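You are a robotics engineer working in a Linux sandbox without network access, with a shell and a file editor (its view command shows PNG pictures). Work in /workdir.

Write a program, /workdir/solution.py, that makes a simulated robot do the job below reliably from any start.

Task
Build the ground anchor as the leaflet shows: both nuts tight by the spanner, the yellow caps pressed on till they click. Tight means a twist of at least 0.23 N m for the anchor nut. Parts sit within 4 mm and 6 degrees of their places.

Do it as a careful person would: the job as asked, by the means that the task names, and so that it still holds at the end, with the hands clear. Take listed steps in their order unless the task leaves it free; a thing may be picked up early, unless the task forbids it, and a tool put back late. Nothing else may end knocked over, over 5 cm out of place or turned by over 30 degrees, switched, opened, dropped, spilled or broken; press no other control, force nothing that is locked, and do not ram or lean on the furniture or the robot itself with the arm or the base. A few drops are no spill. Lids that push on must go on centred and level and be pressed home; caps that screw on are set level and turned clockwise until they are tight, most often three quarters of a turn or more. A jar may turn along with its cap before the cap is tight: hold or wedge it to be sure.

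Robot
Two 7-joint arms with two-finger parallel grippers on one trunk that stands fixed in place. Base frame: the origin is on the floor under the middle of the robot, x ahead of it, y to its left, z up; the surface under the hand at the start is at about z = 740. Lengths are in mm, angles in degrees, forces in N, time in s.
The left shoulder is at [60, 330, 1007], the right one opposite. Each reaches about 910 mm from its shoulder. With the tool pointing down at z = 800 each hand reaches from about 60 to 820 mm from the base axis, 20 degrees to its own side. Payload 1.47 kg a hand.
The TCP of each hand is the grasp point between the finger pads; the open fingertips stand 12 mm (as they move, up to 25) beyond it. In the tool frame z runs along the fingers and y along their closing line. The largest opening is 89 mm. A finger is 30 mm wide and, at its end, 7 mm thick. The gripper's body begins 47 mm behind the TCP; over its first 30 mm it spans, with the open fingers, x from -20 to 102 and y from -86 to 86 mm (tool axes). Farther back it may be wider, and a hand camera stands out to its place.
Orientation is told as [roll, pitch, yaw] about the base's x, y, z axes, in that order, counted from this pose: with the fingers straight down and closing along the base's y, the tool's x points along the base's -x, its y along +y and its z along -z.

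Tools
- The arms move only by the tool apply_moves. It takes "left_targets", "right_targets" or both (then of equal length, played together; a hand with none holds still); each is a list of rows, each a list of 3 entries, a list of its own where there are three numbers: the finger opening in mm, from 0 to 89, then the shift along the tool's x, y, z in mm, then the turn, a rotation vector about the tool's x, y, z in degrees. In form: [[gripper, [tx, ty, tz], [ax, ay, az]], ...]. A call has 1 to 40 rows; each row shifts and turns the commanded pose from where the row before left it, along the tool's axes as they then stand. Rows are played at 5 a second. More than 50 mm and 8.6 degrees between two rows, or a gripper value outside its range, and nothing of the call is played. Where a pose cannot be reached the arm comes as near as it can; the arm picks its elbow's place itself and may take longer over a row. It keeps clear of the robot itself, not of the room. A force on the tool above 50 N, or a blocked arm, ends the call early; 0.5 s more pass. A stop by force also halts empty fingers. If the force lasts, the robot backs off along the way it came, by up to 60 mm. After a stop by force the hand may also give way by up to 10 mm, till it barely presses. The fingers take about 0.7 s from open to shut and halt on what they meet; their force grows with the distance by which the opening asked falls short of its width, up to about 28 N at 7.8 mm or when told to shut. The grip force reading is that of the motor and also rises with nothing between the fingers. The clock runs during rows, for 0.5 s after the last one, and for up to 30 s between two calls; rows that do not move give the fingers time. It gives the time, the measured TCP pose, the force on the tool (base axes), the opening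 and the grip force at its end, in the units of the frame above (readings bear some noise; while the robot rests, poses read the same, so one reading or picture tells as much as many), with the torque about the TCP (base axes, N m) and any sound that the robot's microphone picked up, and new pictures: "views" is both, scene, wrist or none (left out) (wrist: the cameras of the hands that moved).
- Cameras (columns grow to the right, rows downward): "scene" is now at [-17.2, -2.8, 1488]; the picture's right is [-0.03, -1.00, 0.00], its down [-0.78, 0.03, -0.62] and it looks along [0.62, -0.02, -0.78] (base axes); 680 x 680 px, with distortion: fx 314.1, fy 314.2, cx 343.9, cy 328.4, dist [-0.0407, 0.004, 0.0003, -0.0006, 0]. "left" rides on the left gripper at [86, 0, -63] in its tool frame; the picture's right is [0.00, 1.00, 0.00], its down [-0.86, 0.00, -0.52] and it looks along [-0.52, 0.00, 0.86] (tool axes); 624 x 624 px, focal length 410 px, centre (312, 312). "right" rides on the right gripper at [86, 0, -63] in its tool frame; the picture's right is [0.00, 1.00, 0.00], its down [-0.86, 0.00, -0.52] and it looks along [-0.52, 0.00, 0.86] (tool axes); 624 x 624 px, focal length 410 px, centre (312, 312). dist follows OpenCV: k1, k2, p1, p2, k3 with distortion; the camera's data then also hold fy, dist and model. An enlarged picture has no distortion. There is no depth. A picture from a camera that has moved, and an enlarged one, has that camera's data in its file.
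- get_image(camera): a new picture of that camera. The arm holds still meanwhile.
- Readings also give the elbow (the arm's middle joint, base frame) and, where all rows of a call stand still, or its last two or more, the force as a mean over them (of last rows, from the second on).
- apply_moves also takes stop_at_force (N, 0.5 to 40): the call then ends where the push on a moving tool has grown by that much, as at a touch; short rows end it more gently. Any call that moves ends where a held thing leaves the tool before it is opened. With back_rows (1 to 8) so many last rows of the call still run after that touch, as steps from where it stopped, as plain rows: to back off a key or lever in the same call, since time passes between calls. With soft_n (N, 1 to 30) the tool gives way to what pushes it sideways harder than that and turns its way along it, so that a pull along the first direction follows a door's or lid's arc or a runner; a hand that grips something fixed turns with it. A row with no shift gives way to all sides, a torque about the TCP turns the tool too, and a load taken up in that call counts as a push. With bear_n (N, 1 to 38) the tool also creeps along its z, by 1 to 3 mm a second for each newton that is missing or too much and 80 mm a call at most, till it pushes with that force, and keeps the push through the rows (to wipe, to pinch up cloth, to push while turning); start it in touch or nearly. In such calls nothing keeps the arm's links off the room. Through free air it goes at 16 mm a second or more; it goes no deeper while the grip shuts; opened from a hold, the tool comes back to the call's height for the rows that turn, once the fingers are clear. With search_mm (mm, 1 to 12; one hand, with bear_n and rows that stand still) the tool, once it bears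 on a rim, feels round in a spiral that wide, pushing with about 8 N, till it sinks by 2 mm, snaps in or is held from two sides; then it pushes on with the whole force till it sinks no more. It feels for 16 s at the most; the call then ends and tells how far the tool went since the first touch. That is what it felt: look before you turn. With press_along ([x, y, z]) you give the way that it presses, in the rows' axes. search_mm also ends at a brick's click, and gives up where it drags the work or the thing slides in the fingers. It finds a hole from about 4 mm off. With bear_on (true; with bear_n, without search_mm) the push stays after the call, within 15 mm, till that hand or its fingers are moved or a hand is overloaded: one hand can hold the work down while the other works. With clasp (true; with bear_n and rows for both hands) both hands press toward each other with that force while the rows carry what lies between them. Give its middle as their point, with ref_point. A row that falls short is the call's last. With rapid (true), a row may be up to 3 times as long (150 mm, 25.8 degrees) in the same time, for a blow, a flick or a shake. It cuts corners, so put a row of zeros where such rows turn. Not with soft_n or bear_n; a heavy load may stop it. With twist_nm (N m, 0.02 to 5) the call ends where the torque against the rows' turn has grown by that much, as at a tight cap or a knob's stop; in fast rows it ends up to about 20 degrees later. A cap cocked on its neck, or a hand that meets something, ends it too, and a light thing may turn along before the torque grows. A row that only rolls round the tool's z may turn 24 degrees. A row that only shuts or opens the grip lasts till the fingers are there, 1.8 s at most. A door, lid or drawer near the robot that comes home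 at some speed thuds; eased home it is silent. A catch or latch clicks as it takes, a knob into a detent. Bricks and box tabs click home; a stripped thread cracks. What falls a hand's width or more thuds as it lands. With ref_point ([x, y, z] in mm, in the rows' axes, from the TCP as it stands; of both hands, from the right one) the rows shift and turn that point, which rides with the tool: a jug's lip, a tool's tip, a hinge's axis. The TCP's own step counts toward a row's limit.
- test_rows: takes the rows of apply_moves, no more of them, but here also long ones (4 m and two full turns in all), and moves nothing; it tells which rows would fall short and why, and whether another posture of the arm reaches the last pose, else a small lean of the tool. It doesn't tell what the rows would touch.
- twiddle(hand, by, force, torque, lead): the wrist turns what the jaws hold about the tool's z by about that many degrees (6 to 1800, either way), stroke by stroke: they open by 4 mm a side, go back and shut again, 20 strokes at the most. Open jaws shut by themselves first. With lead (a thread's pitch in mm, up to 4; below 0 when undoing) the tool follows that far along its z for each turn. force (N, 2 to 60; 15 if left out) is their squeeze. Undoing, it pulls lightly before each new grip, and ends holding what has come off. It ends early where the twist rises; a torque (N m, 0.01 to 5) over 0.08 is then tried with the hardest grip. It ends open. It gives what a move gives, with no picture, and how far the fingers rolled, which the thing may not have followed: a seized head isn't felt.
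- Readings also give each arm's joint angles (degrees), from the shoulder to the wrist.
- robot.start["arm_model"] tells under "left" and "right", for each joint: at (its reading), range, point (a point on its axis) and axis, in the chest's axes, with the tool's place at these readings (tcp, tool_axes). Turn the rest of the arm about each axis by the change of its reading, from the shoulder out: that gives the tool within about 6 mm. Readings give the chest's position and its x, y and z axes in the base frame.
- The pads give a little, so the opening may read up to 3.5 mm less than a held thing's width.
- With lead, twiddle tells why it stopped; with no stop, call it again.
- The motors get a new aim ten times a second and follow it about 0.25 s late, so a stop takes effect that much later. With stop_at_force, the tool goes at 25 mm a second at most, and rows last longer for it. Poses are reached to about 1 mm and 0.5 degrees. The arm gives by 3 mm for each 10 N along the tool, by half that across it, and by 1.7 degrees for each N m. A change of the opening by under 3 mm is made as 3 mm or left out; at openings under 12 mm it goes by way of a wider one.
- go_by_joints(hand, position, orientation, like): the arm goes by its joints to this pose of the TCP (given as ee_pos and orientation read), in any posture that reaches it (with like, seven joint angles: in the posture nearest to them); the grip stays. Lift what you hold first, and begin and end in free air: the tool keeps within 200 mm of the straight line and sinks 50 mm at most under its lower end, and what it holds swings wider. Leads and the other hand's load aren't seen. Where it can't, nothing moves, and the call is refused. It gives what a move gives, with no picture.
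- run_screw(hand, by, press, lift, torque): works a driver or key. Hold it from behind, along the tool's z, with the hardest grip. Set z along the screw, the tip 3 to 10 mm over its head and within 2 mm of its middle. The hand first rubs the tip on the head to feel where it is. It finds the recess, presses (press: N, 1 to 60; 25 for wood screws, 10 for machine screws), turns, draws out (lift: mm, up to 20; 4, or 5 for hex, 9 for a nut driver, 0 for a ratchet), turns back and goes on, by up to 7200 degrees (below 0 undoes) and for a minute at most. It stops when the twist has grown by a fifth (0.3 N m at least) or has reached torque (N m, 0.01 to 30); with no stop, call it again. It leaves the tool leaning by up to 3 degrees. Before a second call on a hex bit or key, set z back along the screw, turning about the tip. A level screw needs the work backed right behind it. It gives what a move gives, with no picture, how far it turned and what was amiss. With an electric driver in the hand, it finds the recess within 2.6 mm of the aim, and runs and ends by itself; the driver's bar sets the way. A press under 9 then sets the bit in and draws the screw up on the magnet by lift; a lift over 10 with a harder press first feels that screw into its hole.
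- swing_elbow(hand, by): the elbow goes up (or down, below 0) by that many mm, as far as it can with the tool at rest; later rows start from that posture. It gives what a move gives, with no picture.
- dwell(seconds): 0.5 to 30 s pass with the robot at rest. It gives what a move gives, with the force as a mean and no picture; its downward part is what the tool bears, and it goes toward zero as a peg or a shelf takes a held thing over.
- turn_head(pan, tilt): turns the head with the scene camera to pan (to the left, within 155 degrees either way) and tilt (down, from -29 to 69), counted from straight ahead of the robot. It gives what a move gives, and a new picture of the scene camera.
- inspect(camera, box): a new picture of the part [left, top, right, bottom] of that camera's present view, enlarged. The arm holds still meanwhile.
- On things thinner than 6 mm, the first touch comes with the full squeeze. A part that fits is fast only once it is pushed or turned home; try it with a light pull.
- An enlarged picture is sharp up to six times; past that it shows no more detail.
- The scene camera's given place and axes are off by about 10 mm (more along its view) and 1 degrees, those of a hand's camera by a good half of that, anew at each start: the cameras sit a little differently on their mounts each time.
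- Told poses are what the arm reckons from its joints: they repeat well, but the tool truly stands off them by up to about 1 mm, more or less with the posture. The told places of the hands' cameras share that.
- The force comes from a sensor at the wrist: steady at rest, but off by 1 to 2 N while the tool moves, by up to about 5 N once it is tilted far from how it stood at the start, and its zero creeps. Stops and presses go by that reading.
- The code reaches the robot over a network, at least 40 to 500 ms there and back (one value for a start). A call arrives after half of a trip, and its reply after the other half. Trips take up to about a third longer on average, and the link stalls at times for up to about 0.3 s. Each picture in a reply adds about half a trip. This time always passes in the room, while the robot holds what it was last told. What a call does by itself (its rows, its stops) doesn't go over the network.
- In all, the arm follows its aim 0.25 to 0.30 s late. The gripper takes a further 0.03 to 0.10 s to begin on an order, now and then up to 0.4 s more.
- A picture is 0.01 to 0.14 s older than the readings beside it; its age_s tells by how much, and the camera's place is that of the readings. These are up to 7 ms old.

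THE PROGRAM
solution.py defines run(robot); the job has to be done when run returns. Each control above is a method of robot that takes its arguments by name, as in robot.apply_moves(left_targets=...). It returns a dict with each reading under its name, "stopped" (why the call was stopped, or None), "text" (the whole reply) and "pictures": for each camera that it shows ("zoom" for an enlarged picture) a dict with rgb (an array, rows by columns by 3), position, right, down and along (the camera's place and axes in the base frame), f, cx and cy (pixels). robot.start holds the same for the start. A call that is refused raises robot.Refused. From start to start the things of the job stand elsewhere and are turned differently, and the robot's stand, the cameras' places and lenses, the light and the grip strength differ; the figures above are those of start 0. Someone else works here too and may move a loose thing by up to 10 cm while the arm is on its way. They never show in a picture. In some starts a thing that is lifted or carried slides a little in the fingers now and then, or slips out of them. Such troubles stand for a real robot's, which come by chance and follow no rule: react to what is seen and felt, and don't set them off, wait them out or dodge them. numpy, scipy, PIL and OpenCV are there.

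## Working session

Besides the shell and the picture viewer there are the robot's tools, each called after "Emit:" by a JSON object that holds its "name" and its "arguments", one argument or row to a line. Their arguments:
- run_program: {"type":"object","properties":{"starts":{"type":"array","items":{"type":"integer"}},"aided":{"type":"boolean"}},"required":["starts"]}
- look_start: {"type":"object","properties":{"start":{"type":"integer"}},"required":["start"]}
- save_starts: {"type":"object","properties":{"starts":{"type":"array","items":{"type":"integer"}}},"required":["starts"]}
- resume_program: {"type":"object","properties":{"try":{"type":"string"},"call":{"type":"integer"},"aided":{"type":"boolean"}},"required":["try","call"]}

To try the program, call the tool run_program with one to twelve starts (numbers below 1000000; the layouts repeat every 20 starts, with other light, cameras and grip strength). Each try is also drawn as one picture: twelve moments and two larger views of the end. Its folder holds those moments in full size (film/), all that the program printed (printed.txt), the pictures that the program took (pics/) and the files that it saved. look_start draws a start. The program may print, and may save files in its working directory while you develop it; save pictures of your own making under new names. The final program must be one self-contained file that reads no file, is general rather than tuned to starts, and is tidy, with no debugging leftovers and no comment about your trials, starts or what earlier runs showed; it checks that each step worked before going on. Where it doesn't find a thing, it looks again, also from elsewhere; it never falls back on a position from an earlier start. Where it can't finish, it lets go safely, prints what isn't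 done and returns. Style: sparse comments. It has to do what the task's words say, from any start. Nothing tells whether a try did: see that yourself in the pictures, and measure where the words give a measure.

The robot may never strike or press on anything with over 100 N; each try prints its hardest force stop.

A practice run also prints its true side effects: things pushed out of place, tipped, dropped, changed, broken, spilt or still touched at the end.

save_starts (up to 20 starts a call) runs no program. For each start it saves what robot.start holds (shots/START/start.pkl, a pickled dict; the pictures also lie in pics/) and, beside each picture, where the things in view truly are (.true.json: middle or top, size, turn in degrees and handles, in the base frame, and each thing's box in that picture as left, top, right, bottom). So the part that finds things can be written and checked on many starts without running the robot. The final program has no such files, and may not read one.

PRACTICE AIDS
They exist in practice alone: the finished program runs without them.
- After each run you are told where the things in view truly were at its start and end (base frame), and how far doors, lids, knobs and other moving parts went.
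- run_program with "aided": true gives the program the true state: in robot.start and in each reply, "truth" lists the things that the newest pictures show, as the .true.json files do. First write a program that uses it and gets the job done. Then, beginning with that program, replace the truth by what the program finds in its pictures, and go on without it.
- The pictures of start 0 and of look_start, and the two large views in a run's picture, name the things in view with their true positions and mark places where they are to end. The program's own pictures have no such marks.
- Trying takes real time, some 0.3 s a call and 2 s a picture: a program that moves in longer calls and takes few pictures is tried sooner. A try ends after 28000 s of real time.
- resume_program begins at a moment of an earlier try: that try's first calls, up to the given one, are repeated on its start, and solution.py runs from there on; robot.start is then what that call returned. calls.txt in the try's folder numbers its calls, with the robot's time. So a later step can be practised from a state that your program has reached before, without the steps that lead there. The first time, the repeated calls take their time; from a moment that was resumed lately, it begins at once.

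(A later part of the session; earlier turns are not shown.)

```bash
cd /workdir; cat dev/p1_geometry.py dev/p3_arm.py
```

```text
"""Builds the ground anchor: ring, clamp, washers, nuts tightened by the spanner, caps.

Lengths are in mm, angles in degrees, forces in N, twists in N m.
"""
import re
from contextlib import suppress
from functools import partial
from itertools import combinations, permutations

import cv2
import numpy as np
from scipy.optimize import least_squares
from scipy.spatial.transform import Rotation

UP = np.array([0.0, 0.0, 1.0])
DOWN = np.diag([-1.0, 1.0, -1.0])
TABLE_Z = 740.0
SHOULDER = np.array([60.0, 330.0, 1007.0])
WRIST = np.array([0.0, 0.0, -247.0])
HAND = np.array([[x, y, -47.0] for x, half in ((-20, 60), (40, 30), (103, 30)) for y in (-half, 0, half)])
OPEN = 89.0
RANDOM = np.random.default_rng(0)

# The anchor's frame lies in the middle of the plate's four rivet heads, x toward the studs.
RIVETS = np.array([[a * 49.0, b * 53.0, 0.0] for a in (-1, 1) for b in (-1, 1)])
STUDS = (np.array([34.0, 22.0, 0.0]), np.array([34.0, -22.0, 0.0]))
GROOVE_X = 14.0
SLAB_BOX = (-76.0, 79.0, -95.0, 95.0)
BOARD_BOX = (-171.0, 129.0, -320.0, 320.0)
FAR_LIMIT = BOARD_BOX[1] + 42  # the leaflet stands behind the board
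TABLE, BOARD, SLAB, PLATE = -52.7, -41.7, -6.7, -0.7
CLAMP_TOP, WASHER_TOP, NUT_TOP, STUD_TOP, CAP_TOP = 19.3, 22.3, 30.3, 33.3, 37.5
BLOCKS = [(BOARD_BOX, BOARD), (SLAB_BOX, SLAB), ((-58, 58, -62, 62), PLATE), ((21, 47.5, -38, 38), 5.3),
          ((1.5, 7.5, -30, 30), 5.3), ((29, 39, 17, 27), STUD_TOP), ((29, 39, -27, -17), STUD_TOP)]
PITCH = 1.5
FINGER_TWIST, TIGHT_TWIST = 0.06, 0.45


class Trouble(Exception):
    """A step did not work out."""


# ---------------------------------------------------------------- geometry

def turn(vector):
    return Rotation.from_rotvec(np.asarray(vector, float), degrees=True).as_matrix()


def spin(angle):
    return turn([0.0, 0.0, angle])


def vector_of(matrix):
    return Rotation.from_matrix(matrix).as_rotvec(degrees=True)


def wrap(angle, period=360.0):
    return (angle + period / 2) % period - period / 2


def norm(v):
    return float(np.linalg.norm(v))


def unit(v):
    return v / np.maximum(np.linalg.norm(v, axis=-1, keepdims=True), 1e-9)


def lean_and_yaw(matrix):
    """Splits a rotation into a turn about the vertical and the lean that follows it."""
    axis = np.cross(UP, matrix[:, 2])
    lean = unit(axis) * np.degrees(np.arctan2(norm(axis), matrix[2, 2]))
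    flat = turn(-lean) @ matrix
    return lean, float(np.degrees(np.arctan2(flat[1, 0], flat[0, 0])))


class Pose:
    def __init__(self, p=(0, 0, 0), R=np.eye(3)):
        self.p, self.R = np.array(p, float), np.array(R, float)

    def __matmul__(self, other):
        return Pose(self(other.p), self.R @ other.R)

    def __call__(self, points):
        return np.asarray(points, float) @ self.R.T + self.p

    def inv(self):
        return Pose(-self.R.T @ self.p, self.R.T)

    def shifted(self, by):
        return Pose(self.p + by, self.R)

    def raised(self, by):
        return self.shifted(by * UP)

    def turned(self, vector, about):
        R = turn(vector)
        return Pose(about + R @ (self.p - about), R @ self.R)

    @property
    def yaw(self):
        return lean_and_yaw(self.R)[1]

    @property
    def tilt(self):
        return norm(lean_and_yaw(self.R)[0])


def hand_axes(yaw, lean=(0, 0, 0)):
    return turn(lean) @ spin(yaw) @ DOWN


def hand_yaw(pose):
    return lean_and_yaw(pose.R @ DOWN)[1]


def tip_reach(opening):
    """How far the fingertips stand beyond the TCP."""
    return np.sqrt(55.0 ** 2 - (opening / 2 - 9.5) ** 2) - 29.7


def line(a, b, z=0.0, n=10, trim=0.1):
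    a, b = np.array([*a, z], float), np.array([*b, z], float)
    return np.hstack([a + np.linspace(trim, 1 - trim, n)[:, None] * (b - a), np.tile(unit(b - a), (n, 1))])


def arc(centre, rx, ry=None, start=0, end=360, z=0.0, n=24):
    ry = ry or rx
    t = np.radians(start + (np.arange(n) + 0.5) / n * (end - start))
    points = np.stack([centre[0] + rx * np.cos(t), centre[1] + ry * np.sin(t), np.full(n, z)], 1)
    return np.hstack([points, unit((end - start) * np.stack([-rx * np.sin(t), ry * np.cos(t), 0 * t], 1))])


def chain(corners, z=0.0, n=10, trim=0.1):
    return np.vstack([line(a, b, z, n, trim) for a, b in zip(corners, corners[1:])])


def box(x0, x1, y0, y1, z=0.0, n=10):
    return chain([(x0, y0), (x1, y0), (x1, y1), (x0, y1), (x0, y0)], z, n)


def inside(points, limits, margin=0.0):
    x, y = points[..., 0], points[..., 1]
    return (x > limits[0] - margin) & (x < limits[1] + margin) & (y > limits[2] - margin) & (y < limits[3] + margin)


class Ground:
    """The height of what stands fast, in the anchor's frame, on a millimetre grid."""

    def __init__(self):
        self.heights = np.full((1201, 1201), TABLE, np.float32)
        self.add(BLOCKS)

    def add(self, blocks):
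        for limits, top in blocks:
            x0, x1, y0, y1 = np.round(np.add(limits, 600)).astype(int)
            cells = self.heights[x0:x1 + 1, y0:y1 + 1]
            np.maximum(cells, top, out=cells)

    def under(self, points):
        cell = np.clip(points[..., :2] + 600.5, 0, 1200).astype(int)
        return self.heights[cell[..., 0], cell[..., 1]]

    def clearances(self, points):
        return points[..., 2] - self.under(points)
# ---------------------------------------------------------------- arms

class Arm:
    """One arm with its camera. aim is the commanded pose, pose the measured one."""

    def __init__(self, robot, side):
        self.robot, self.side = robot, side
        self.sign = 1 if side == "left" else -1
        self.shoulder = SHOULDER * [1, self.sign, 1]
        self.reply, self.lens = robot.start, robot.start["pictures"][side]
        self.aim, self.grip = self.pose, OPEN
        self.mount, self.gains = CAMERA_MOUNT, 1.0
        self.anchor = None
        self.part, self.held, self.origin = None, None, None
        self.clicks = 0

    def reading(self, name):
        return np.array(self.reply[f"{self.side}_{name}"], float)

    @property
    def pose(self):
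        angles = Rotation.from_euler("xyz", self.reading("orientation"), degrees=True)
        return Pose(self.reading("ee_pos"), angles.as_matrix() @ DOWN)

    @property
    def width(self):
        return float(self.reading("gripper_width"))

    def ask(self, control, **arguments):
        try:
            return getattr(self.robot, control)(**arguments)
        except self.robot.Refused as refusal:
            raise Trouble(f"{control} was refused: {refusal}") from refusal

    def call(self, control, **arguments):
        self.reply = self.ask(control, **arguments)
        self.clicks += bool(re.search(r"heard:.*(snap|click)", self.reply["text"]))
        if self.part and "left the tool" in str(self.reply["stopped"]):
            raise Trouble(f"the {self.part.name} slipped out of the fingers")
        return self.reply

    def bearing(self, point):
        return np.degrees(np.arctan2(point[1] - self.shoulder[1], point[0] - self.shoulder[0]))

    def within_reach(self, pose):
        """The pose, moved toward the shoulder or away from it as far as the arm's length requires."""
        x, y, z = pose(WRIST) - self.shoulder
        span = np.hypot(x, y)
        nearest, farthest = np.sqrt(np.maximum(np.square([230.0, 615.0]) - z ** 2, 0.0)) + [0, 76]
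        return pose.shifted((np.clip(span, nearest, farthest) - span) * unit(np.array([x, y, 0.0])))

    def tuck(self):
        """Brings the elbow back in line with shoulder and wrist, from where it tends to wander outward."""
        joints, swivel = self.reading("joint angles"), -self.sign * self.bearing(self.aim(WRIST))
        if abs(wrap(joints[0] - swivel)) > 32 and not self.part:
            with suppress(Trouble):
                self.call("go_by_joints", hand=self.side, position=self.reading("ee_pos").tolist(),
                          orientation=self.reading("orientation").tolist(),
                          like=[float(angle) for angle in (swivel, -10, 0, 115, 0, 75, joints[6])])
                self.aim = self.pose

    def roll(self, pose):
        """About how far the wrist is rolled from the middle of its range in that pose."""
        return wrap(hand_yaw(pose) - self.bearing(pose.p) - 180)

    @staticmethod
    def route(start, goal, step, swing=None):
        (lean0, yaw0), (lean1, yaw1) = lean_and_yaw(start.R @ DOWN), lean_and_yaw(goal.R @ DOWN)
        swing = wrap(yaw1 - yaw0) if swing is None else swing
        n = int(np.ceil(max(norm(goal.p - start.p) / step, (abs(swing) + norm(lean1 - lean0)) / 8.0, 1)))
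        return [Pose(start.p + t * (goal.p - start.p), hand_axes(yaw0 + t * swing, lean0 + t * (lean1 - lean0)))
                for t in np.arange(1, n + 1) / n]

    def play(self, poses, grip=None, **options):
        """Goes through the poses; tells whether it got to the last one without a stop."""
        if grip is not None:
            self.grip = float(np.clip(grip, 0, OPEN))
        for first in range(0, len(poses), 40):
            path, rows = [self.aim], []
            for pose in poses[first:first + 40]:
                step = path[-1].inv() @ pose
                shift, twist = step.p.round(1), vector_of(step.R).round(1)  # the robot rounds rows
                rows.append([self.grip, shift.tolist(), twist.tolist()])
                path.append(path[-1] @ Pose(shift, turn(twist)))
            self.call("apply_moves", **{f"{self.side}_targets": rows}, **options)
            stopped = self.reply["stopped"]
            brisk = not stopped and max(norm(row[1]) for row in rows) > 1.9
            self.aim = self.nearest_on(path) if stopped else path[-1]
            if not self.follow(0.35 if brisk else 0.0) or stopped:
                return False
        return True

    def follow(self, share):
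        """Draws the reckoned aim toward the measured pose; tells whether the two roughly agreed."""
        miss, twist = self.pose.p - self.aim.p, vector_of(self.pose.R @ self.aim.R.T)
        if norm(miss) > (1.3 if share else 5.0) or norm(twist) > 2.5:
            share = 1.0
        self.aim = Pose(self.aim.p + share * miss, turn(share * twist) @ self.aim.R)
        return norm(miss) < 6 and norm(twist) < 3

    def nearest_on(self, path):
        here, best = self.pose, None
        for a, b in zip(path, path[1:]):
            for t in np.linspace(0, 1, 41):
                q = Pose(a.p + t * (b.p - a.p), turn(t * vector_of(b.R @ a.R.T)) @ a.R)
                gap = norm(q.p - here.p) + 0.3 * norm(vector_of(q.R @ here.R.T))
                if best is None or gap < best[0]:
                    best = gap, q
        return best[1]

    def move(self, *goals, step=30.0, grip=None, rest=1, **options):
        poses = [self.aim]
        for goal in goals:
            poses += self.route(poses[-1], goal, step)
        return self.play(poses[1:] + poses[-1:] * rest, grip, **options)

    def travel(self, goal, height, grip=None):
        """Goes to the goal with the TCP no lower than height on the way, and the wrist turning the way it can."""
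        swing = wrap(hand_yaw(goal) - hand_yaw(self.aim))
        if norm(goal.p[:2] - self.aim.p[:2]) < 12 and abs(swing) < 12:
            return self.move(goal, grip=grip)
        rolled = self.sign * self.reading("joint angles")[6]
        wanted = self.roll(goal) - rolled + self.bearing(goal.p) - self.bearing(self.aim.p)
        swing += 360 * round((wanted - swing) / 360)
        up, over = (pose.raised(max(0.0, height - pose.p[2])) for pose in (self.aim, goal))
        return self.play(self.route(self.aim, up, 30) + self.route(up, over, 30, swing)
                         + self.route(over, goal, 30) + [goal], grip)

    def rise(self, by):
        return self.move(self.aim.raised(by), step=8, rest=0)

    def feel(self, goal, force, step=1.5):
        """Moves slowly toward the goal till the push grows by force; tells whether it got there."""
        return self.move(goal, step=step, rest=0, stop_at_force=force)

    def bear(self, force, rows=3, **options):
        """Pushes along the fingers with that force."""
        self.call("apply_moves", **{f"{self.side}_targets": [[self.grip, [0, 0, 0], [0, 0, 0]]] * rows},
                  bear_n=force, **options)
        self.aim = self.pose

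    def twiddle(self, by, **options):
        self.call("twiddle", hand=self.side, by=by, **options)
        self.aim, self.grip = self.pose, self.width
        return bool(self.reply["stopped"])

        self.play([self.aim] * 4, opening)

    def view_pose(self, point, distance, yaw, pitch=0.0, roll=0.0):
        """The tool pose that shows the point in the middle of the picture."""
        axes = hand_axes(yaw, spin(yaw) @ [roll, pitch, 0])
        return self.within_reach(Pose(np.asarray(point) - axes @ self.mount([0, 0, distance]), axes))

    def look(self, point=None, radius=None):
        """A picture from the hand's camera, enlarged around the point if one is given."""
        if point is None:
            picture = self.ask("get_image", camera=self.side)["pictures"][self.side]
        else:
            whole = View(self.lens, self.pose @ self.mount)
            size = whole.image.shape[0]
            half = int(np.clip(1.12 * radius * whole.scale(point), size / 12, size / 2))
            u = np.clip(np.round(whole.pixels(point)), half, size - half).astype(int).tolist()
            frame = [u[0] - half, u[1] - half, u[0] + half, u[1] + half]
            picture = self.ask("inspect", camera=self.side, box=frame)["pictures"]["zoom"]
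        tool = Pose(self.pose.p, told_camera(picture).R @ CAMERA_MOUNT.R.T)
        return View(picture, tool @ self.mount, tool, self.width, self.gains)
```

```bash
cd /workdir; cat dev/p2_vision.py
```

```text
# ---------------------------------------------------------------- pictures

CAMERA_TILT = np.radians(31.14)
CAMERA_MOUNT = Pose([86.0, 0.0, -63.0], np.array([
    [0.0, -np.cos(CAMERA_TILT), -np.sin(CAMERA_TILT)],
    [1.0, 0.0, 0.0],
    [0.0, -np.sin(CAMERA_TILT), np.cos(CAMERA_TILT)]]))


def told_camera(picture):
    axes = np.stack([picture["right"], picture["down"], picture["along"]], 1)
    return Pose(picture["position"], Rotation.from_matrix(axes).as_matrix())


class View:
    """A picture with the place of its camera."""

    def __init__(self, picture, camera, tool=None, opening=None, gains=1.0):
        self.image = picture["rgb"].astype(np.float32) * np.float32(gains)
        self.camera, self.tool, self.opening = camera, tool, opening
        self.f = np.array([picture["f"], picture.get("fy", picture["f"])])
        self.centre = np.array([picture["cx"], picture["cy"]]) - 0.5
        self.dist = picture.get("dist")

    def pixels(self, points, camera=None):
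        q = (camera or self.camera).inv()(points)
        u = q[..., :2] / np.maximum(q[..., 2:], 1.0)
        if self.dist is not None:
            r2 = np.minimum((u ** 2).sum(-1, keepdims=True), 4.0)
            u = u * (1 + self.dist[0] * r2 + self.dist[1] * r2 ** 2)
        return self.centre + self.f * u

    def scale(self, point):
        return self.f[0] / max(self.camera.inv()(point)[2], 1.0)

    def shows(self, points):
        """Which points lie in the picture and are not hidden by the hand's own fingers."""
        u = self.pixels(points)
        seen = (u > 2).all(-1) & (u < np.array(self.image.shape[1::-1]) - 3).all(-1)
        if self.tool is not None:
            q, eye = self.tool.inv()(points), self.tool.inv()(self.camera.p)
            tip, half = tip_reach(self.opening), self.opening / 2
            for x in (15.5, 5.0, -5.0, -15.5):
                t = (x - eye[0]) / np.minimum(q[..., 0] - eye[0], -1e-6)
                y, z = np.abs(eye[1] + t * (q[..., 1] - eye[1])), eye[2] + t * (q[..., 2] - eye[2])
                thickness = 8.0 + 7.0 * (z < tip - 9) + 2.0 * np.maximum(tip - 36 - z, 0)
                seen &= ~((t < 1) & (z < tip + 0.5) & (y > half) & (y < half + thickness))
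        return seen

    def colours(self, points, image=None):
        u = self.pixels(points).astype(np.float32)
        flat = u.reshape(-1, u.shape[-2], 2)
        image = self.image if image is None else image
        values = cv2.remap(image, flat[..., 0], flat[..., 1], cv2.INTER_LINEAR, borderMode=cv2.BORDER_REPLICATE)
        return values.reshape(u.shape[:-1] + image.shape[2:])


def blueness(rgb):
    return (rgb[..., 2] - rgb[..., 0]) / (rgb.sum(-1) + 20)


def redness(rgb):
    return (rgb[..., 0] - rgb[..., 1] - np.abs(rgb[..., 1] - rgb[..., 2])) / (rgb.sum(-1) + 20)


def yellowness(rgb):
    return (rgb[..., 1] - rgb[..., 2] - np.abs(rgb[..., 0] - rgb[..., 1])) / (rgb.sum(-1) + 20)


def tones(rgb):
    return 16 * np.sqrt(rgb + 4)


def red_tones(rgb):
    return 150 * np.clip(redness(rgb), -0.05, 0.4)[..., None]


class Shape:
    """The edges of a thing (points with their directions) in its own frame, and its colour."""

    def __init__(self, name, edges, patches, colour, period=360, blur=0.5, feature=tones, tube=0.0):
        self.name, self.edges, self.colour = name, edges, colour
        self.patches = np.array([[x, y, 0.0] for x, y in patches])
        self.period, self.blur, self.feature, self.tube = period, blur, feature, tube
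        self.radius = np.linalg.norm(edges[:, :2], axis=1).max() + tube

    def outline(self, pose, eye):
        points, along = pose(self.edges[:, :3]), self.edges[:, 3:] @ pose.R.T
        if not self.tube:
            return points, along
        side = self.tube * unit(np.cross(along, points - eye))
        return np.vstack([points + side, points - side]), np.vstack([along, along])

    def coloured(self, view, pose):
        points = pose(self.patches)
        points = points[view.shows(points)]
        return len(points) > 0 and bool(self.colour(np.median(view.colours(points), axis=0)))


def edge_field(view, shape, centre, half, mm):
    """Edge directions (as doubled angles) on a level plane around centre."""
    steps = [np.arange(-n, n + 1) * mm for n in np.ceil(np.asarray(half) / mm).astype(int)]
    x, y = np.meshgrid(centre[0] + steps[0], centre[1] + steps[1], indexing="ij")
    points = np.stack([x, y, np.full_like(x, centre[2])], -1)
    smooth = cv2.GaussianBlur(view.image, (0, 0), max(0.5, 0.4 * mm * view.scale(centre)))
    image = cv2.GaussianBlur(shape.feature(view.colours(points, smooth)).astype(np.float32), (0, 0), 0.7)
    gx, gy = np.gradient(np.atleast_3d(image), axis=(0, 1))
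    field = ((gx + 1j * gy) ** 2).mean(-1)
    strength = np.sqrt(np.abs(field)) + 1e-6
    seen = view.shows(points)
    floor = max(1.2, 2.5 * np.median(strength[seen])) if seen.any() else 1.0
    return field / (strength * (strength + floor)) * seen, points


def match(view, shape, centre, reach, yaws=None, count=1):
    """The best level poses of a shape within reach of centre, as (score, pose)."""
    mm = shape.blur
    centre = np.asarray(centre, float)
    n = int(shape.radius / mm) + 5
    field, points = edge_field(view, shape, centre, np.broadcast_to(reach, 2) + n * mm, mm)
    real, imag = np.float32(field.real), np.float32(field.imag)
    step = min(10.0, np.degrees(2 * mm / shape.radius))
    if not shape.period:
        yaws = [0.0]
    elif yaws is None or yaws[1] - yaws[0] >= shape.period:
        yaws = np.arange(0, shape.period, step)
    else:
        yaws = np.linspace(*yaws, int(np.ceil((yaws[1] - yaws[0]) / step)) // 2 * 2 + 1)
    best, best_yaw = None, None
    for yaw in yaws:
        edge, along = shape.outline(Pose(R=spin(yaw)), view.camera.p - centre)
        kernel = np.zeros((2 * n + 1, 2 * n + 1), complex)
        cell = np.round(edge[:, :2] / mm).astype(int) + n
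        np.add.at(kernel, (cell[:, 0], cell[:, 1]), -(along[:, 0] + 1j * along[:, 1]) ** 2 / len(edge))
        score = sum(cv2.matchTemplate(a, cv2.GaussianBlur(np.float32(b), (0, 0), 0.7), cv2.TM_CCORR)
                    for a, b in ((real, kernel.real), (imag, kernel.imag)))
        if best is None:
            best, best_yaw = score, np.full(score.shape, yaw)
        best_yaw[score > best] = yaw
        best = np.maximum(best, score)
    found = []
    for _ in range(count):
        i, j = np.unravel_index(best.argmax(), best.shape)
        if best[i, j] < 0:
            break
        found.append((float(best[i, j]), Pose(points[i + n, j + n], spin(best_yaw[i, j]))))
        gap = int(0.4 * shape.radius / mm)
        best[max(i - gap, 0):i + gap + 1, max(j - gap, 0):j + gap + 1] = -1
    return found


def nearest_edges(view, image, points, along, span):
    """Looks across each outline point for an edge; gives its pixel, the normal and a weight."""
    u = view.pixels(points)
    tangent = unit(view.pixels(points + 0.05 * along) - u)
    normal = tangent[:, ::-1] * [1, -1]
    s = np.arange(-np.ceil(span) - 1, np.ceil(span) + 1.1, 0.5)
    profile = 0
    for offset in (-3, -1.5, 0, 1.5, 3):
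        at = np.float32(u[:, None] + s[None, :, None] * normal[:, None] + offset * tangent[:, None])
        profile = profile + cv2.remap(image, at[..., 0], at[..., 1], cv2.INTER_LINEAR,
                                      borderMode=cv2.BORDER_REPLICATE) / 5
    profile = np.atleast_3d(profile)
    slope = np.sqrt(((profile[:, 2:] - profile[:, :-2]) ** 2).mean(-1))
    s = s[2:-2]
    before, here, after = slope[:, :-2], slope[:, 1:-1], slope[:, 2:]
    peaks = np.sqrt(here) * ((here >= before) & (here > after)) * np.exp(-(s / span) ** 2)
    row, k = np.arange(len(u)), peaks.argmax(1)
    a, b, c = before[row, k], here[row, k], after[row, k]
    shift = s[k] + np.clip(0.25 * (a - c) / np.minimum(a - 2 * b + c, -1e-6), -0.5, 0.5)
    weight = np.clip((b - 0.7) / 2.0, 0, 1) * (peaks[row, k] > 0)
    return u + shift[:, None] * normal, normal, weight


def refine(views, shape, start, leeway, prior=None):
    """Fits a shape's pose to the edges in the views; gives the pose and the share of edges that agree.

    leeway: the expected error of the prior pose (sideways, in height, in tilt).
    """
    prior = prior or start
    sigma = np.array([leeway[0], leeway[0], leeway[1], leeway[2], leeway[2], 30.0 if shape.period else 1e-3])
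    images = [cv2.GaussianBlur(shape.feature(v.image).astype(np.float32), (0, 0), 1.0) for v in views]

    def posed(x):
        return Pose(prior.p + x[:3], turn(x[3:]) @ prior.R)

    x = np.r_[start.p - prior.p, vector_of(start.R @ prior.R.T)]
    support = 0.0
    for width in np.array([3.0, 2.0, 1.2, 0.7, 0.5, 0.5]) * shape.blur:
        seen = []
        for view, image in zip(views, images):
            points, along = shape.outline(posed(x), view.camera.p)
            shown = view.shows(points)
            if shown.sum() < 0.25 * len(points):
                continue
            scale = view.scale(posed(x).p)
            span = max(width * scale, 2.0)
            seen.append((view, shown, scale, span, *nearest_edges(view, image, points[shown], along[shown], span)))
        if not seen:
            return start, 0.0

        def misses(x):
            return np.concatenate([
                ((view.pixels(shape.outline(posed(x), view.camera.p)[0][shown]) - u) * normal).sum(1) / scale
                for view, shown, scale, _, u, normal, _ in seen])

        weight = np.concatenate([s[6] for s in seen])
        spread = np.concatenate([np.full(len(s[6]), s[3] / s[2] / 3) for s in seen])
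        for _ in range(4):
            r = misses(x)
            J = np.stack([(misses(x + 0.01 * e) - r) / 0.01 for e in np.eye(6)], 1)
            w = weight / (1 + (r / spread) ** 2) / spread ** 2 * 16 * len(seen) / len(r)
            x = x - np.linalg.solve(J.T @ (w[:, None] * J) + np.diag(sigma ** -2), J.T @ (w * r) + x / sigma ** 2)
        support = float(np.mean(weight * (np.abs(misses(x)) < 1.5 * spread)))
    return posed(x), support


def ring_of(radius, n=8):
    return arc((0, 0), radius, n=n)[:, :2]


def is_metal(rgb):
    return np.abs(blueness(rgb)) < 0.13


def is_blue(rgb):
    return blueness(rgb) > 0.08


def is_red(rgb):
    return redness(rgb) > 0.07


def is_brass(rgb):
    return (blueness(rgb) < -0.08) | (rgb.max(-1) > 205)


def is_yellow(rgb):
    washed_out = (rgb[..., 1] > 215) & (rgb[..., 1] > 0.9 * rgb[..., 0])
    return (yellowness(rgb) > np.where(washed_out, 0.06, 0.125)) & (blueness(rgb) < np.where(washed_out, -0.06, -0.2))


HEXAGON = [17 / np.sqrt(3) * np.array([np.cos(a), np.sin(a)]) for a in np.radians(np.arange(0, 361, 60))]
JAW_ANGLE = -15.0
JAW_EDGES = np.vstack([line((1, 8.7), (12.5, 8.7), trim=0), line((12, -8.7), (1, -8.7), trim=0),
                       arc((0, 0), 8.7, start=270, end=90, n=16)])
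JAW_EDGES = np.hstack([JAW_EDGES[:, :3] @ spin(JAW_ANGLE).T, JAW_EDGES[:, 3:] @ spin(JAW_ANGLE).T])
HEAD_EDGES = np.vstack([
    JAW_EDGES,
    chain([(-17, -10.5), (-14.1, -12.5), (-9, -15.3), (-5.2, -16.6), (-0.5, -16.8), (1.8, -16.5), (6, -15.2),
           (8.7, -13.8)], n=2, trim=0.25),
    chain([(13.4, 9.7), (12.1, 11.4), (9.4, 14), (6.2, 16.1), (3.8, 17.1), (0.8, 17.8), (-3, 18), (-6.9, 17.4),
           (-9.8, 16.3), (-15, 13.7), (-19.2, 11.4)], n=2, trim=0.25)])
SHANK_Y, SHANK_HOLD = 2.0, -70.0
SPANNER_EDGES = np.vstack([
    HEAD_EDGES, line((-48, 8.9), (-102, 8.5), -1.5, n=20), line((-102, -4.4), (-48, -4.9), -1.5, n=20),
    chain([(-134.4, 13), (-141, 16.9), (-146, 17.8), (-151, 16.9), (-155.7, 14.6)], -1.0, n=3, trim=0.2),
    chain([(-159, -4.6), (-155, -8.9), (-149, -11.6), (-143.7, -11.6), (-138.3, -9.5), (-132.3, -6.2)],
          -1.0, n=3, trim=0.2)])

RIVET = Shape("rivet", arc((0, 0), 4.45, n=40), [(0, 0)], is_metal, period=0, blur=0.3)
STUD_PAIR = Shape("studs", np.vstack([arc((0, y), 4.0, n=40) for y in (-22, 22)]), [(0, -22), (0, 22)], is_metal,
                  period=180, blur=0.25)
BOW = arc((-22, 0), 42, 46, 90, 270, n=36)
RING_SHAPE = Shape("ring", np.vstack([
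    line((0, -34), (0, 34), n=18, trim=0.03), arc((-12, 34), 12, start=0, end=90, n=4),
    line((-12, 46), (-22, 46), n=2, trim=0.25), BOW, line((-22, -46), (-12, -46), n=2, trim=0.25),
    arc((-12, -34), 12, start=270, end=360, n=4)]),
    [*BOW[::4, :2], (0, -25), (0, 0), (0, 25)], is_red, blur=1.5, feature=red_tones, tube=5.9)
CLAMP_SHAPE = Shape("clamp", np.vstack([box(-33, 14, -38, 38, n=16), *(arc((0, y), 5.5, n=20) for y in (-22, 22))]),
                    [(x, y) for x in (-25, -12) for y in (-28, 0, 28)] + [(5, 0)], is_metal, blur=0.7)
WASHER_SHAPE = Shape("washer", np.vstack([arc((0, 0), r, z=z, n=n) for r, z, n in (
    (12.7, 0, 56), (13, -0.3, 56), (5.6, 0, 24), (5.3, -0.3, 24))]), ring_of(9), is_metal, period=0, blur=0.3)
NUT_SHAPE = Shape("nut", np.vstack([chain(HEXAGON, n=8, trim=0.15), arc((0, 0), 5.3, n=24)]), ring_of(7), is_brass,
                  period=60, blur=0.35)
CAP_SHAPE = Shape("cap", arc((0, 0), 11.5, n=64), ring_of(7), is_yellow, period=0, blur=0.5)
SPANNER_SHAPE = Shape("spanner", SPANNER_EDGES, [(x, SHANK_Y) for x in (-15, -30, -55, -70, -85, -100, -135)],
                      is_metal, blur=1.2)
HEAD_SHAPE = Shape("spanner", HEAD_EDGES, [(-14, 0), (-14, 6), (-3, 13), (-3, -12)], is_metal, blur=0.4)


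def find_slab(view, centre, reach, mm=3.0):
    """The pose of the grey block on the blue board, or None."""
    x, y = np.meshgrid(*[c + np.arange(-r, r, mm) for c, r in zip(centre, reach)], indexing="ij")
    points = np.stack([x, y, np.full_like(x, centre[2])], -1)
    seen = view.shows(points)
    rgb = view.colours(points, cv2.GaussianBlur(view.image, (0, 0), 1.0))
    shade = np.where(seen & (rgb.sum(-1) > 90), blueness(rgb), -1.0)
    level = np.sort(shade.ravel())[-int(12000 / mm ** 2)]
    blue, grey = np.float32(shade > level - 0.09), np.float32(np.abs(shade - level + 0.2) < 0.1)
    i, j = np.mgrid[-135:135.1:mm, -135:135.1:mm]
    best = 1.35, None
    for yaw in range(-30, 31, 5):
        local = np.stack([i, j, 0 * i], -1) @ spin(yaw)
        block = np.float32(inside(local, SLAB_BOX, -4))
        around = np.float32(inside(local, SLAB_BOX, 22) & ~inside(local, SLAB_BOX, 4))
        score = sum(cv2.filter2D(a, -1, k / k.sum(), borderType=cv2.BORDER_CONSTANT)
                    for a, k in ((grey, block), (blue, around)))
        if score.max() > best[0]:
            best = score.max(), Pose(points[np.unravel_index(score.argmax(), score.shape)], spin(yaw))
    return best[1]


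def find_rivets(view, anchor, reach):
    """The round marks that form the pattern of the plate's rivets, by the rivets' numbers."""
    marks = []
    for score, start in match(view, RIVET, anchor.p, 60 + reach, count=16):
        pose, support = refine([view], RIVET, start, (3.0, 0.01, 0.01))
        if score > 0.25 and support > 0.5:
            marks.append(pose.p)
    seen, model = anchor.inv()(np.reshape(marks, (-1, 3))) @ [1, 1j, 0], RIVETS @ [1, 1j, 0]
    best = {}
    for a, b in permutations(seen, 2):
        for i, j in combinations(range(4), 2):
            factor = (b - a) / (model[j] - model[i])
            origin = a - factor * model[i]
            if abs(abs(factor) - 1) < 0.1 and abs(np.angle(factor, deg=True)) < 15 and abs(origin) < 1.5 * reach:
                gaps = np.abs(origin + factor * model[:, None] - seen)
                best = max(best, {k: marks[gaps[k].argmin()] for k in range(4) if gaps[k].min() < 2.2}, key=len)
    return best if len(best) >= 3 else {}


# ---------------------------------------------------------------- things that lie any way up

def rim(edges, z, facing, outer=True):
    """Edges at height z with the normals of the faces that meet there; they show where either face does."""
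    face = np.tile(facing * UP, (len(edges), 1))
    return np.hstack([edges[:, :3] + z * UP, edges[:, 3:], face, np.cross(edges[:, 3:], UP) if outer else face])


def both_rims(edges, thickness, outer=True):
    return np.vstack([rim(edges, 0, 1, outer), rim(edges * [1, 1, -1, 1, 1, 1], -thickness, -1, outer)])


class Solid:
    """A shape with its edges on all sides. body and core are counted from its middle."""

    def __init__(self, shape, *rims):
        edges = np.float32(np.vstack(rims))
        self.colour, self.tube = shape.colour, shape.tube
        self.middle = (edges[:, :3].min(0) + edges[:, :3].max(0)) / 2
        self.body, self.along, self.normals = edges[:, :3] - self.middle, edges[:, 3:6], (edges[:, 6:9], edges[:, 9:])
        self.core = np.float32((shape.patches - self.middle) * [1, 1, 0])
        self.radius = np.linalg.norm(self.body, axis=1).max() + self.tube

    def points(self, pose):
        return pose(self.body + self.middle)


RING_SOLID = Solid(RING_SHAPE, rim(RING_SHAPE.edges[::2], 0, 0, outer=False))
CLAMP_SOLID = Solid(
    CLAMP_SHAPE, rim(box(-33, 14, -38, 38, n=6), 0, 1),
    both_rims(np.vstack([arc((0, y), 5.5, n=8) for y in (-22, 22)]), 14, outer=False),
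    rim(np.vstack([line((-33, -38), (-13, -38), n=3), line((-13, 38), (-33, 38), n=3)]), -6.5, -1),
    rim(chain([(-13, -38), (14, -38), (14, 38), (-13, 38)], n=4), -14, -1),
    rim(line((-32.7, 30), (-32.7, -30), n=4), -14, -1),
    rim(np.vstack([line((x, -30), (x, 30), n=4) for x in (-26.5, -13.3)]), -14, -1, outer=False))
WASHER_SOLID = Solid(WASHER_SHAPE, both_rims(arc((0, 0), 13, n=16), 3), both_rims(arc((0, 0), 5.4, n=8), 3, False))
NUT_SOLID = Solid(NUT_SHAPE, both_rims(chain(HEXAGON, n=3, trim=0.2), 8), both_rims(arc((0, 0), 5.2, n=8), 8, False))
CAP_SOLID = Solid(CAP_SHAPE, rim(arc((0, 0), 11.5, n=16), 0, 1), rim(arc((0, 0), 13, n=16), -15, -1),
                  rim(arc((0, 0), 10.3, n=16), -15, -1, outer=False))
SPANNER_SOLID = Solid(SPANNER_SHAPE, both_rims(SPANNER_EDGES[::2], 7))


class Evidence:
    """How well one view bears out poses of a solid, which are given in the anchor's frame."""

    DIRECTIONS, GRAIN, FULL = 12, 0.125, 127

    def __init__(self, view, solid, anchor, centre):
        self.view, self.solid = view, solid
        self.camera, self.scale = anchor.inv() @ view.camera, view.scale(anchor(centre))
        image = cv2.GaussianBlur(tones(view.image), (0, 0), max(1.0, 0.35 * self.scale))
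        gx, gy = (cv2.Sobel(image, cv2.CV_32F, *order, scale=4) for order in ((1, 0), (0, 1)))
        slope = np.sqrt(((gx + 1j * gy) ** 2).mean(-1))
        floor = max(24.0, 3.0 * np.median(np.abs(slope)))
        edges = cv2.Canny(np.int16(slope.real), np.int16(slope.imag), floor, 2 * floor, L2gradient=True) > 0
        self.gaps = []
        for angle in np.arange(self.DIRECTIONS) * 180 / self.DIRECTIONS:
            alike = edges & (np.abs(wrap(np.angle(slope, deg=True) + 90 - angle, 180)) < 15)
            gap = cv2.distanceTransform(np.uint8(~alike), cv2.DIST_L2, 5) / self.scale
            self.gaps.append(np.uint8(np.minimum(gap / self.GRAIN + 0.5, 255)))
        self.colour = np.uint8(self.FULL * solid.colour(cv2.GaussianBlur(view.image, (0, 0), 1.0)))
        self.maps = np.zeros((self.DIRECTIONS + 1, *edges.shape), np.int8)

    def focus(self, blur):
        size = int(5 * blur * self.scale) | 1
        nearness = np.uint8(self.FULL * np.exp(-(np.arange(256) * self.GRAIN / blur) ** 2))
        for layer, gap in enumerate(self.gaps):
            near = cv2.LUT(gap, nearness)
            self.maps[layer] = near - np.float32(0.7) * cv2.blur(near, (size, size))
        self.maps[-1] = cv2.GaussianBlur(self.colour, (0, 0), 0.5 * blur * self.scale)

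    def sample(self, layer, q):
        """The maps' values at points in the camera's frame, and which of these the slab leaves in sight."""
        u, v = (q[:, k] / q[:, 2] * float(self.view.f[k]) + float(self.view.centre[k] + 0.5) for k in (0, 1))
        rows, columns = self.maps.shape[1:]
        ray = np.swapaxes(np.float32(self.camera.R) @ q, 1, 2)
        share = float(SLAB - self.camera.p[2]) / ray[..., 2:]
        hidden = (share[..., 0] < 0.99) & inside(share * ray[..., :2] + np.float32(self.camera.p[:2]), SLAB_BOX)
        seen = (u > 0) & (u < columns) & (v > 0) & (v < rows) & ~hidden
        return self.maps[layer, (v * seen).astype(int), (u * seen).astype(int)] / np.float32(self.FULL), seen

    def __call__(self, p, R):
        """For each pose: the agreement and number of the edge points in sight, then the same for its colour."""
        solid = self.solid
        R, p = np.float32(self.camera.R.T @ R), np.float32(self.camera.inv()(p))[..., None]
        q, along = R @ solid.body.T + p, R @ solid.along.T
        facing = np.minimum(*(((R @ normals.T) * q).sum(1) for normals in solid.normals)) <= 0
        tangent = along[:, :2] * q[:, 2:] - q[:, :2] * along[:, 2:]
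        layer = np.round(np.arctan2(tangent[:, 1], tangent[:, 0]) * (self.DIRECTIONS / np.pi)).astype(int)
        if solid.tube:
            side = np.cross(along, q, axis=1)
            side *= solid.tube / np.linalg.norm(side, axis=1, keepdims=True)
            q, layer, facing = np.dstack([q + side, q - side]), np.tile(layer, 2), True
        edge, seen = self.sample(layer % self.DIRECTIONS, q)
        colour, lit = self.sample(-1, R @ solid.core.T + p)
        return [values.sum(1) for values in (edge * (seen & facing), seen & facing, colour * lit, lit)]


def search(views, solid, anchor, ground, centre, reach, count):
    """Scatters poses on the ground round centre and breeds those that fit the views best, ever more sharply.

    Gives the best few as (score, pose), all in the anchor's frame.
    """
    evidence = [Evidence(view, solid, anchor, centre) for view in views]

    def clearances(p, R):
        return ground.clearances(solid.body[::2] @ np.swapaxes(R, 1, 2) + p[:, None]) - solid.tube

    def score(p, R):
        edge, seen, colour, lit = np.sum([each(p, R) for each in evidence], 0)
        fit = edge / (seen + 0.5 * len(solid.body)) + 0.5 * np.minimum(colour / (lit + 2), 0.75)
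        gaps = clearances(p, R)
        return fit - 0.5 * (gaps < -3).mean(1) - 0.003 * np.maximum(gaps.mean(1) - 22, 0)

    def batched(function):
        return np.concatenate([function(p[i:i + 1000], R[i:i + 1000]) for i in range(0, len(p), 1000)])

    lean = RANDOM.normal(size=(count, 3)) * RANDOM.choice([20, 90], (count, 1)) * [1, 1, 0]
    R = turn(lean) @ turn(RANDOM.uniform(0, 360, (count, 1)) * UP)
    p = centre + RANDOM.uniform(-reach, reach, (count, 3)) * [1, 1, 0]
    p[:, 2] += RANDOM.uniform(-2, 6, count) - batched(lambda p, R: np.quantile(clearances(p, R), 0.04, axis=1))
    lever = np.sqrt((solid.body ** 2).sum(1).mean() - (solid.body ** 2).mean(0))
    blurs = np.geomspace(np.clip(solid.radius / 7, 3.5, 9), 0.9, 12)
    for blur, keep in zip(blurs, np.geomspace(count / 30, 60, 12).astype(int)):
        for each in evidence:
            each.focus(blur)
        for _ in range(2):
            scores = batched(score)
            order = np.argsort(-scores)
            niche = np.round(np.c_[3 * p / solid.radius, 2 * R[:, :, 0] * (solid.radius > 30), 1.2 * R[:, :, 2]])
            best = order[np.sort(np.unique(niche[order], axis=0, return_index=True)[1])[:keep]]
            parents = scores[best], p[best], R[best]
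            brood = int(np.clip(6000 / len(best), 6, 40))
            p, R = np.repeat(p[best], brood, 0), np.repeat(R[best], brood, 0)
            child = (np.arange(len(p)) % brood)[:, None]
            step = blur * RANDOM.uniform(0.1, 1, child.shape) * (child > 0)
            flip = 180 * np.eye(3)[RANDOM.integers(3, size=len(p))] * (child == 1)
            p = p + 0.6 * step * RANDOM.normal(size=p.shape)
            R = R @ turn(np.degrees(0.5 * step / lever) * RANDOM.normal(size=p.shape)) @ turn(flip)
    found = []
    for value, p, R in zip(*parents):
        if all(norm(p - other(solid.middle)) > 0.7 * solid.radius for _, other in found):
            found.append((value, Pose(p - R @ solid.middle, R)))
    return found[:4]
```

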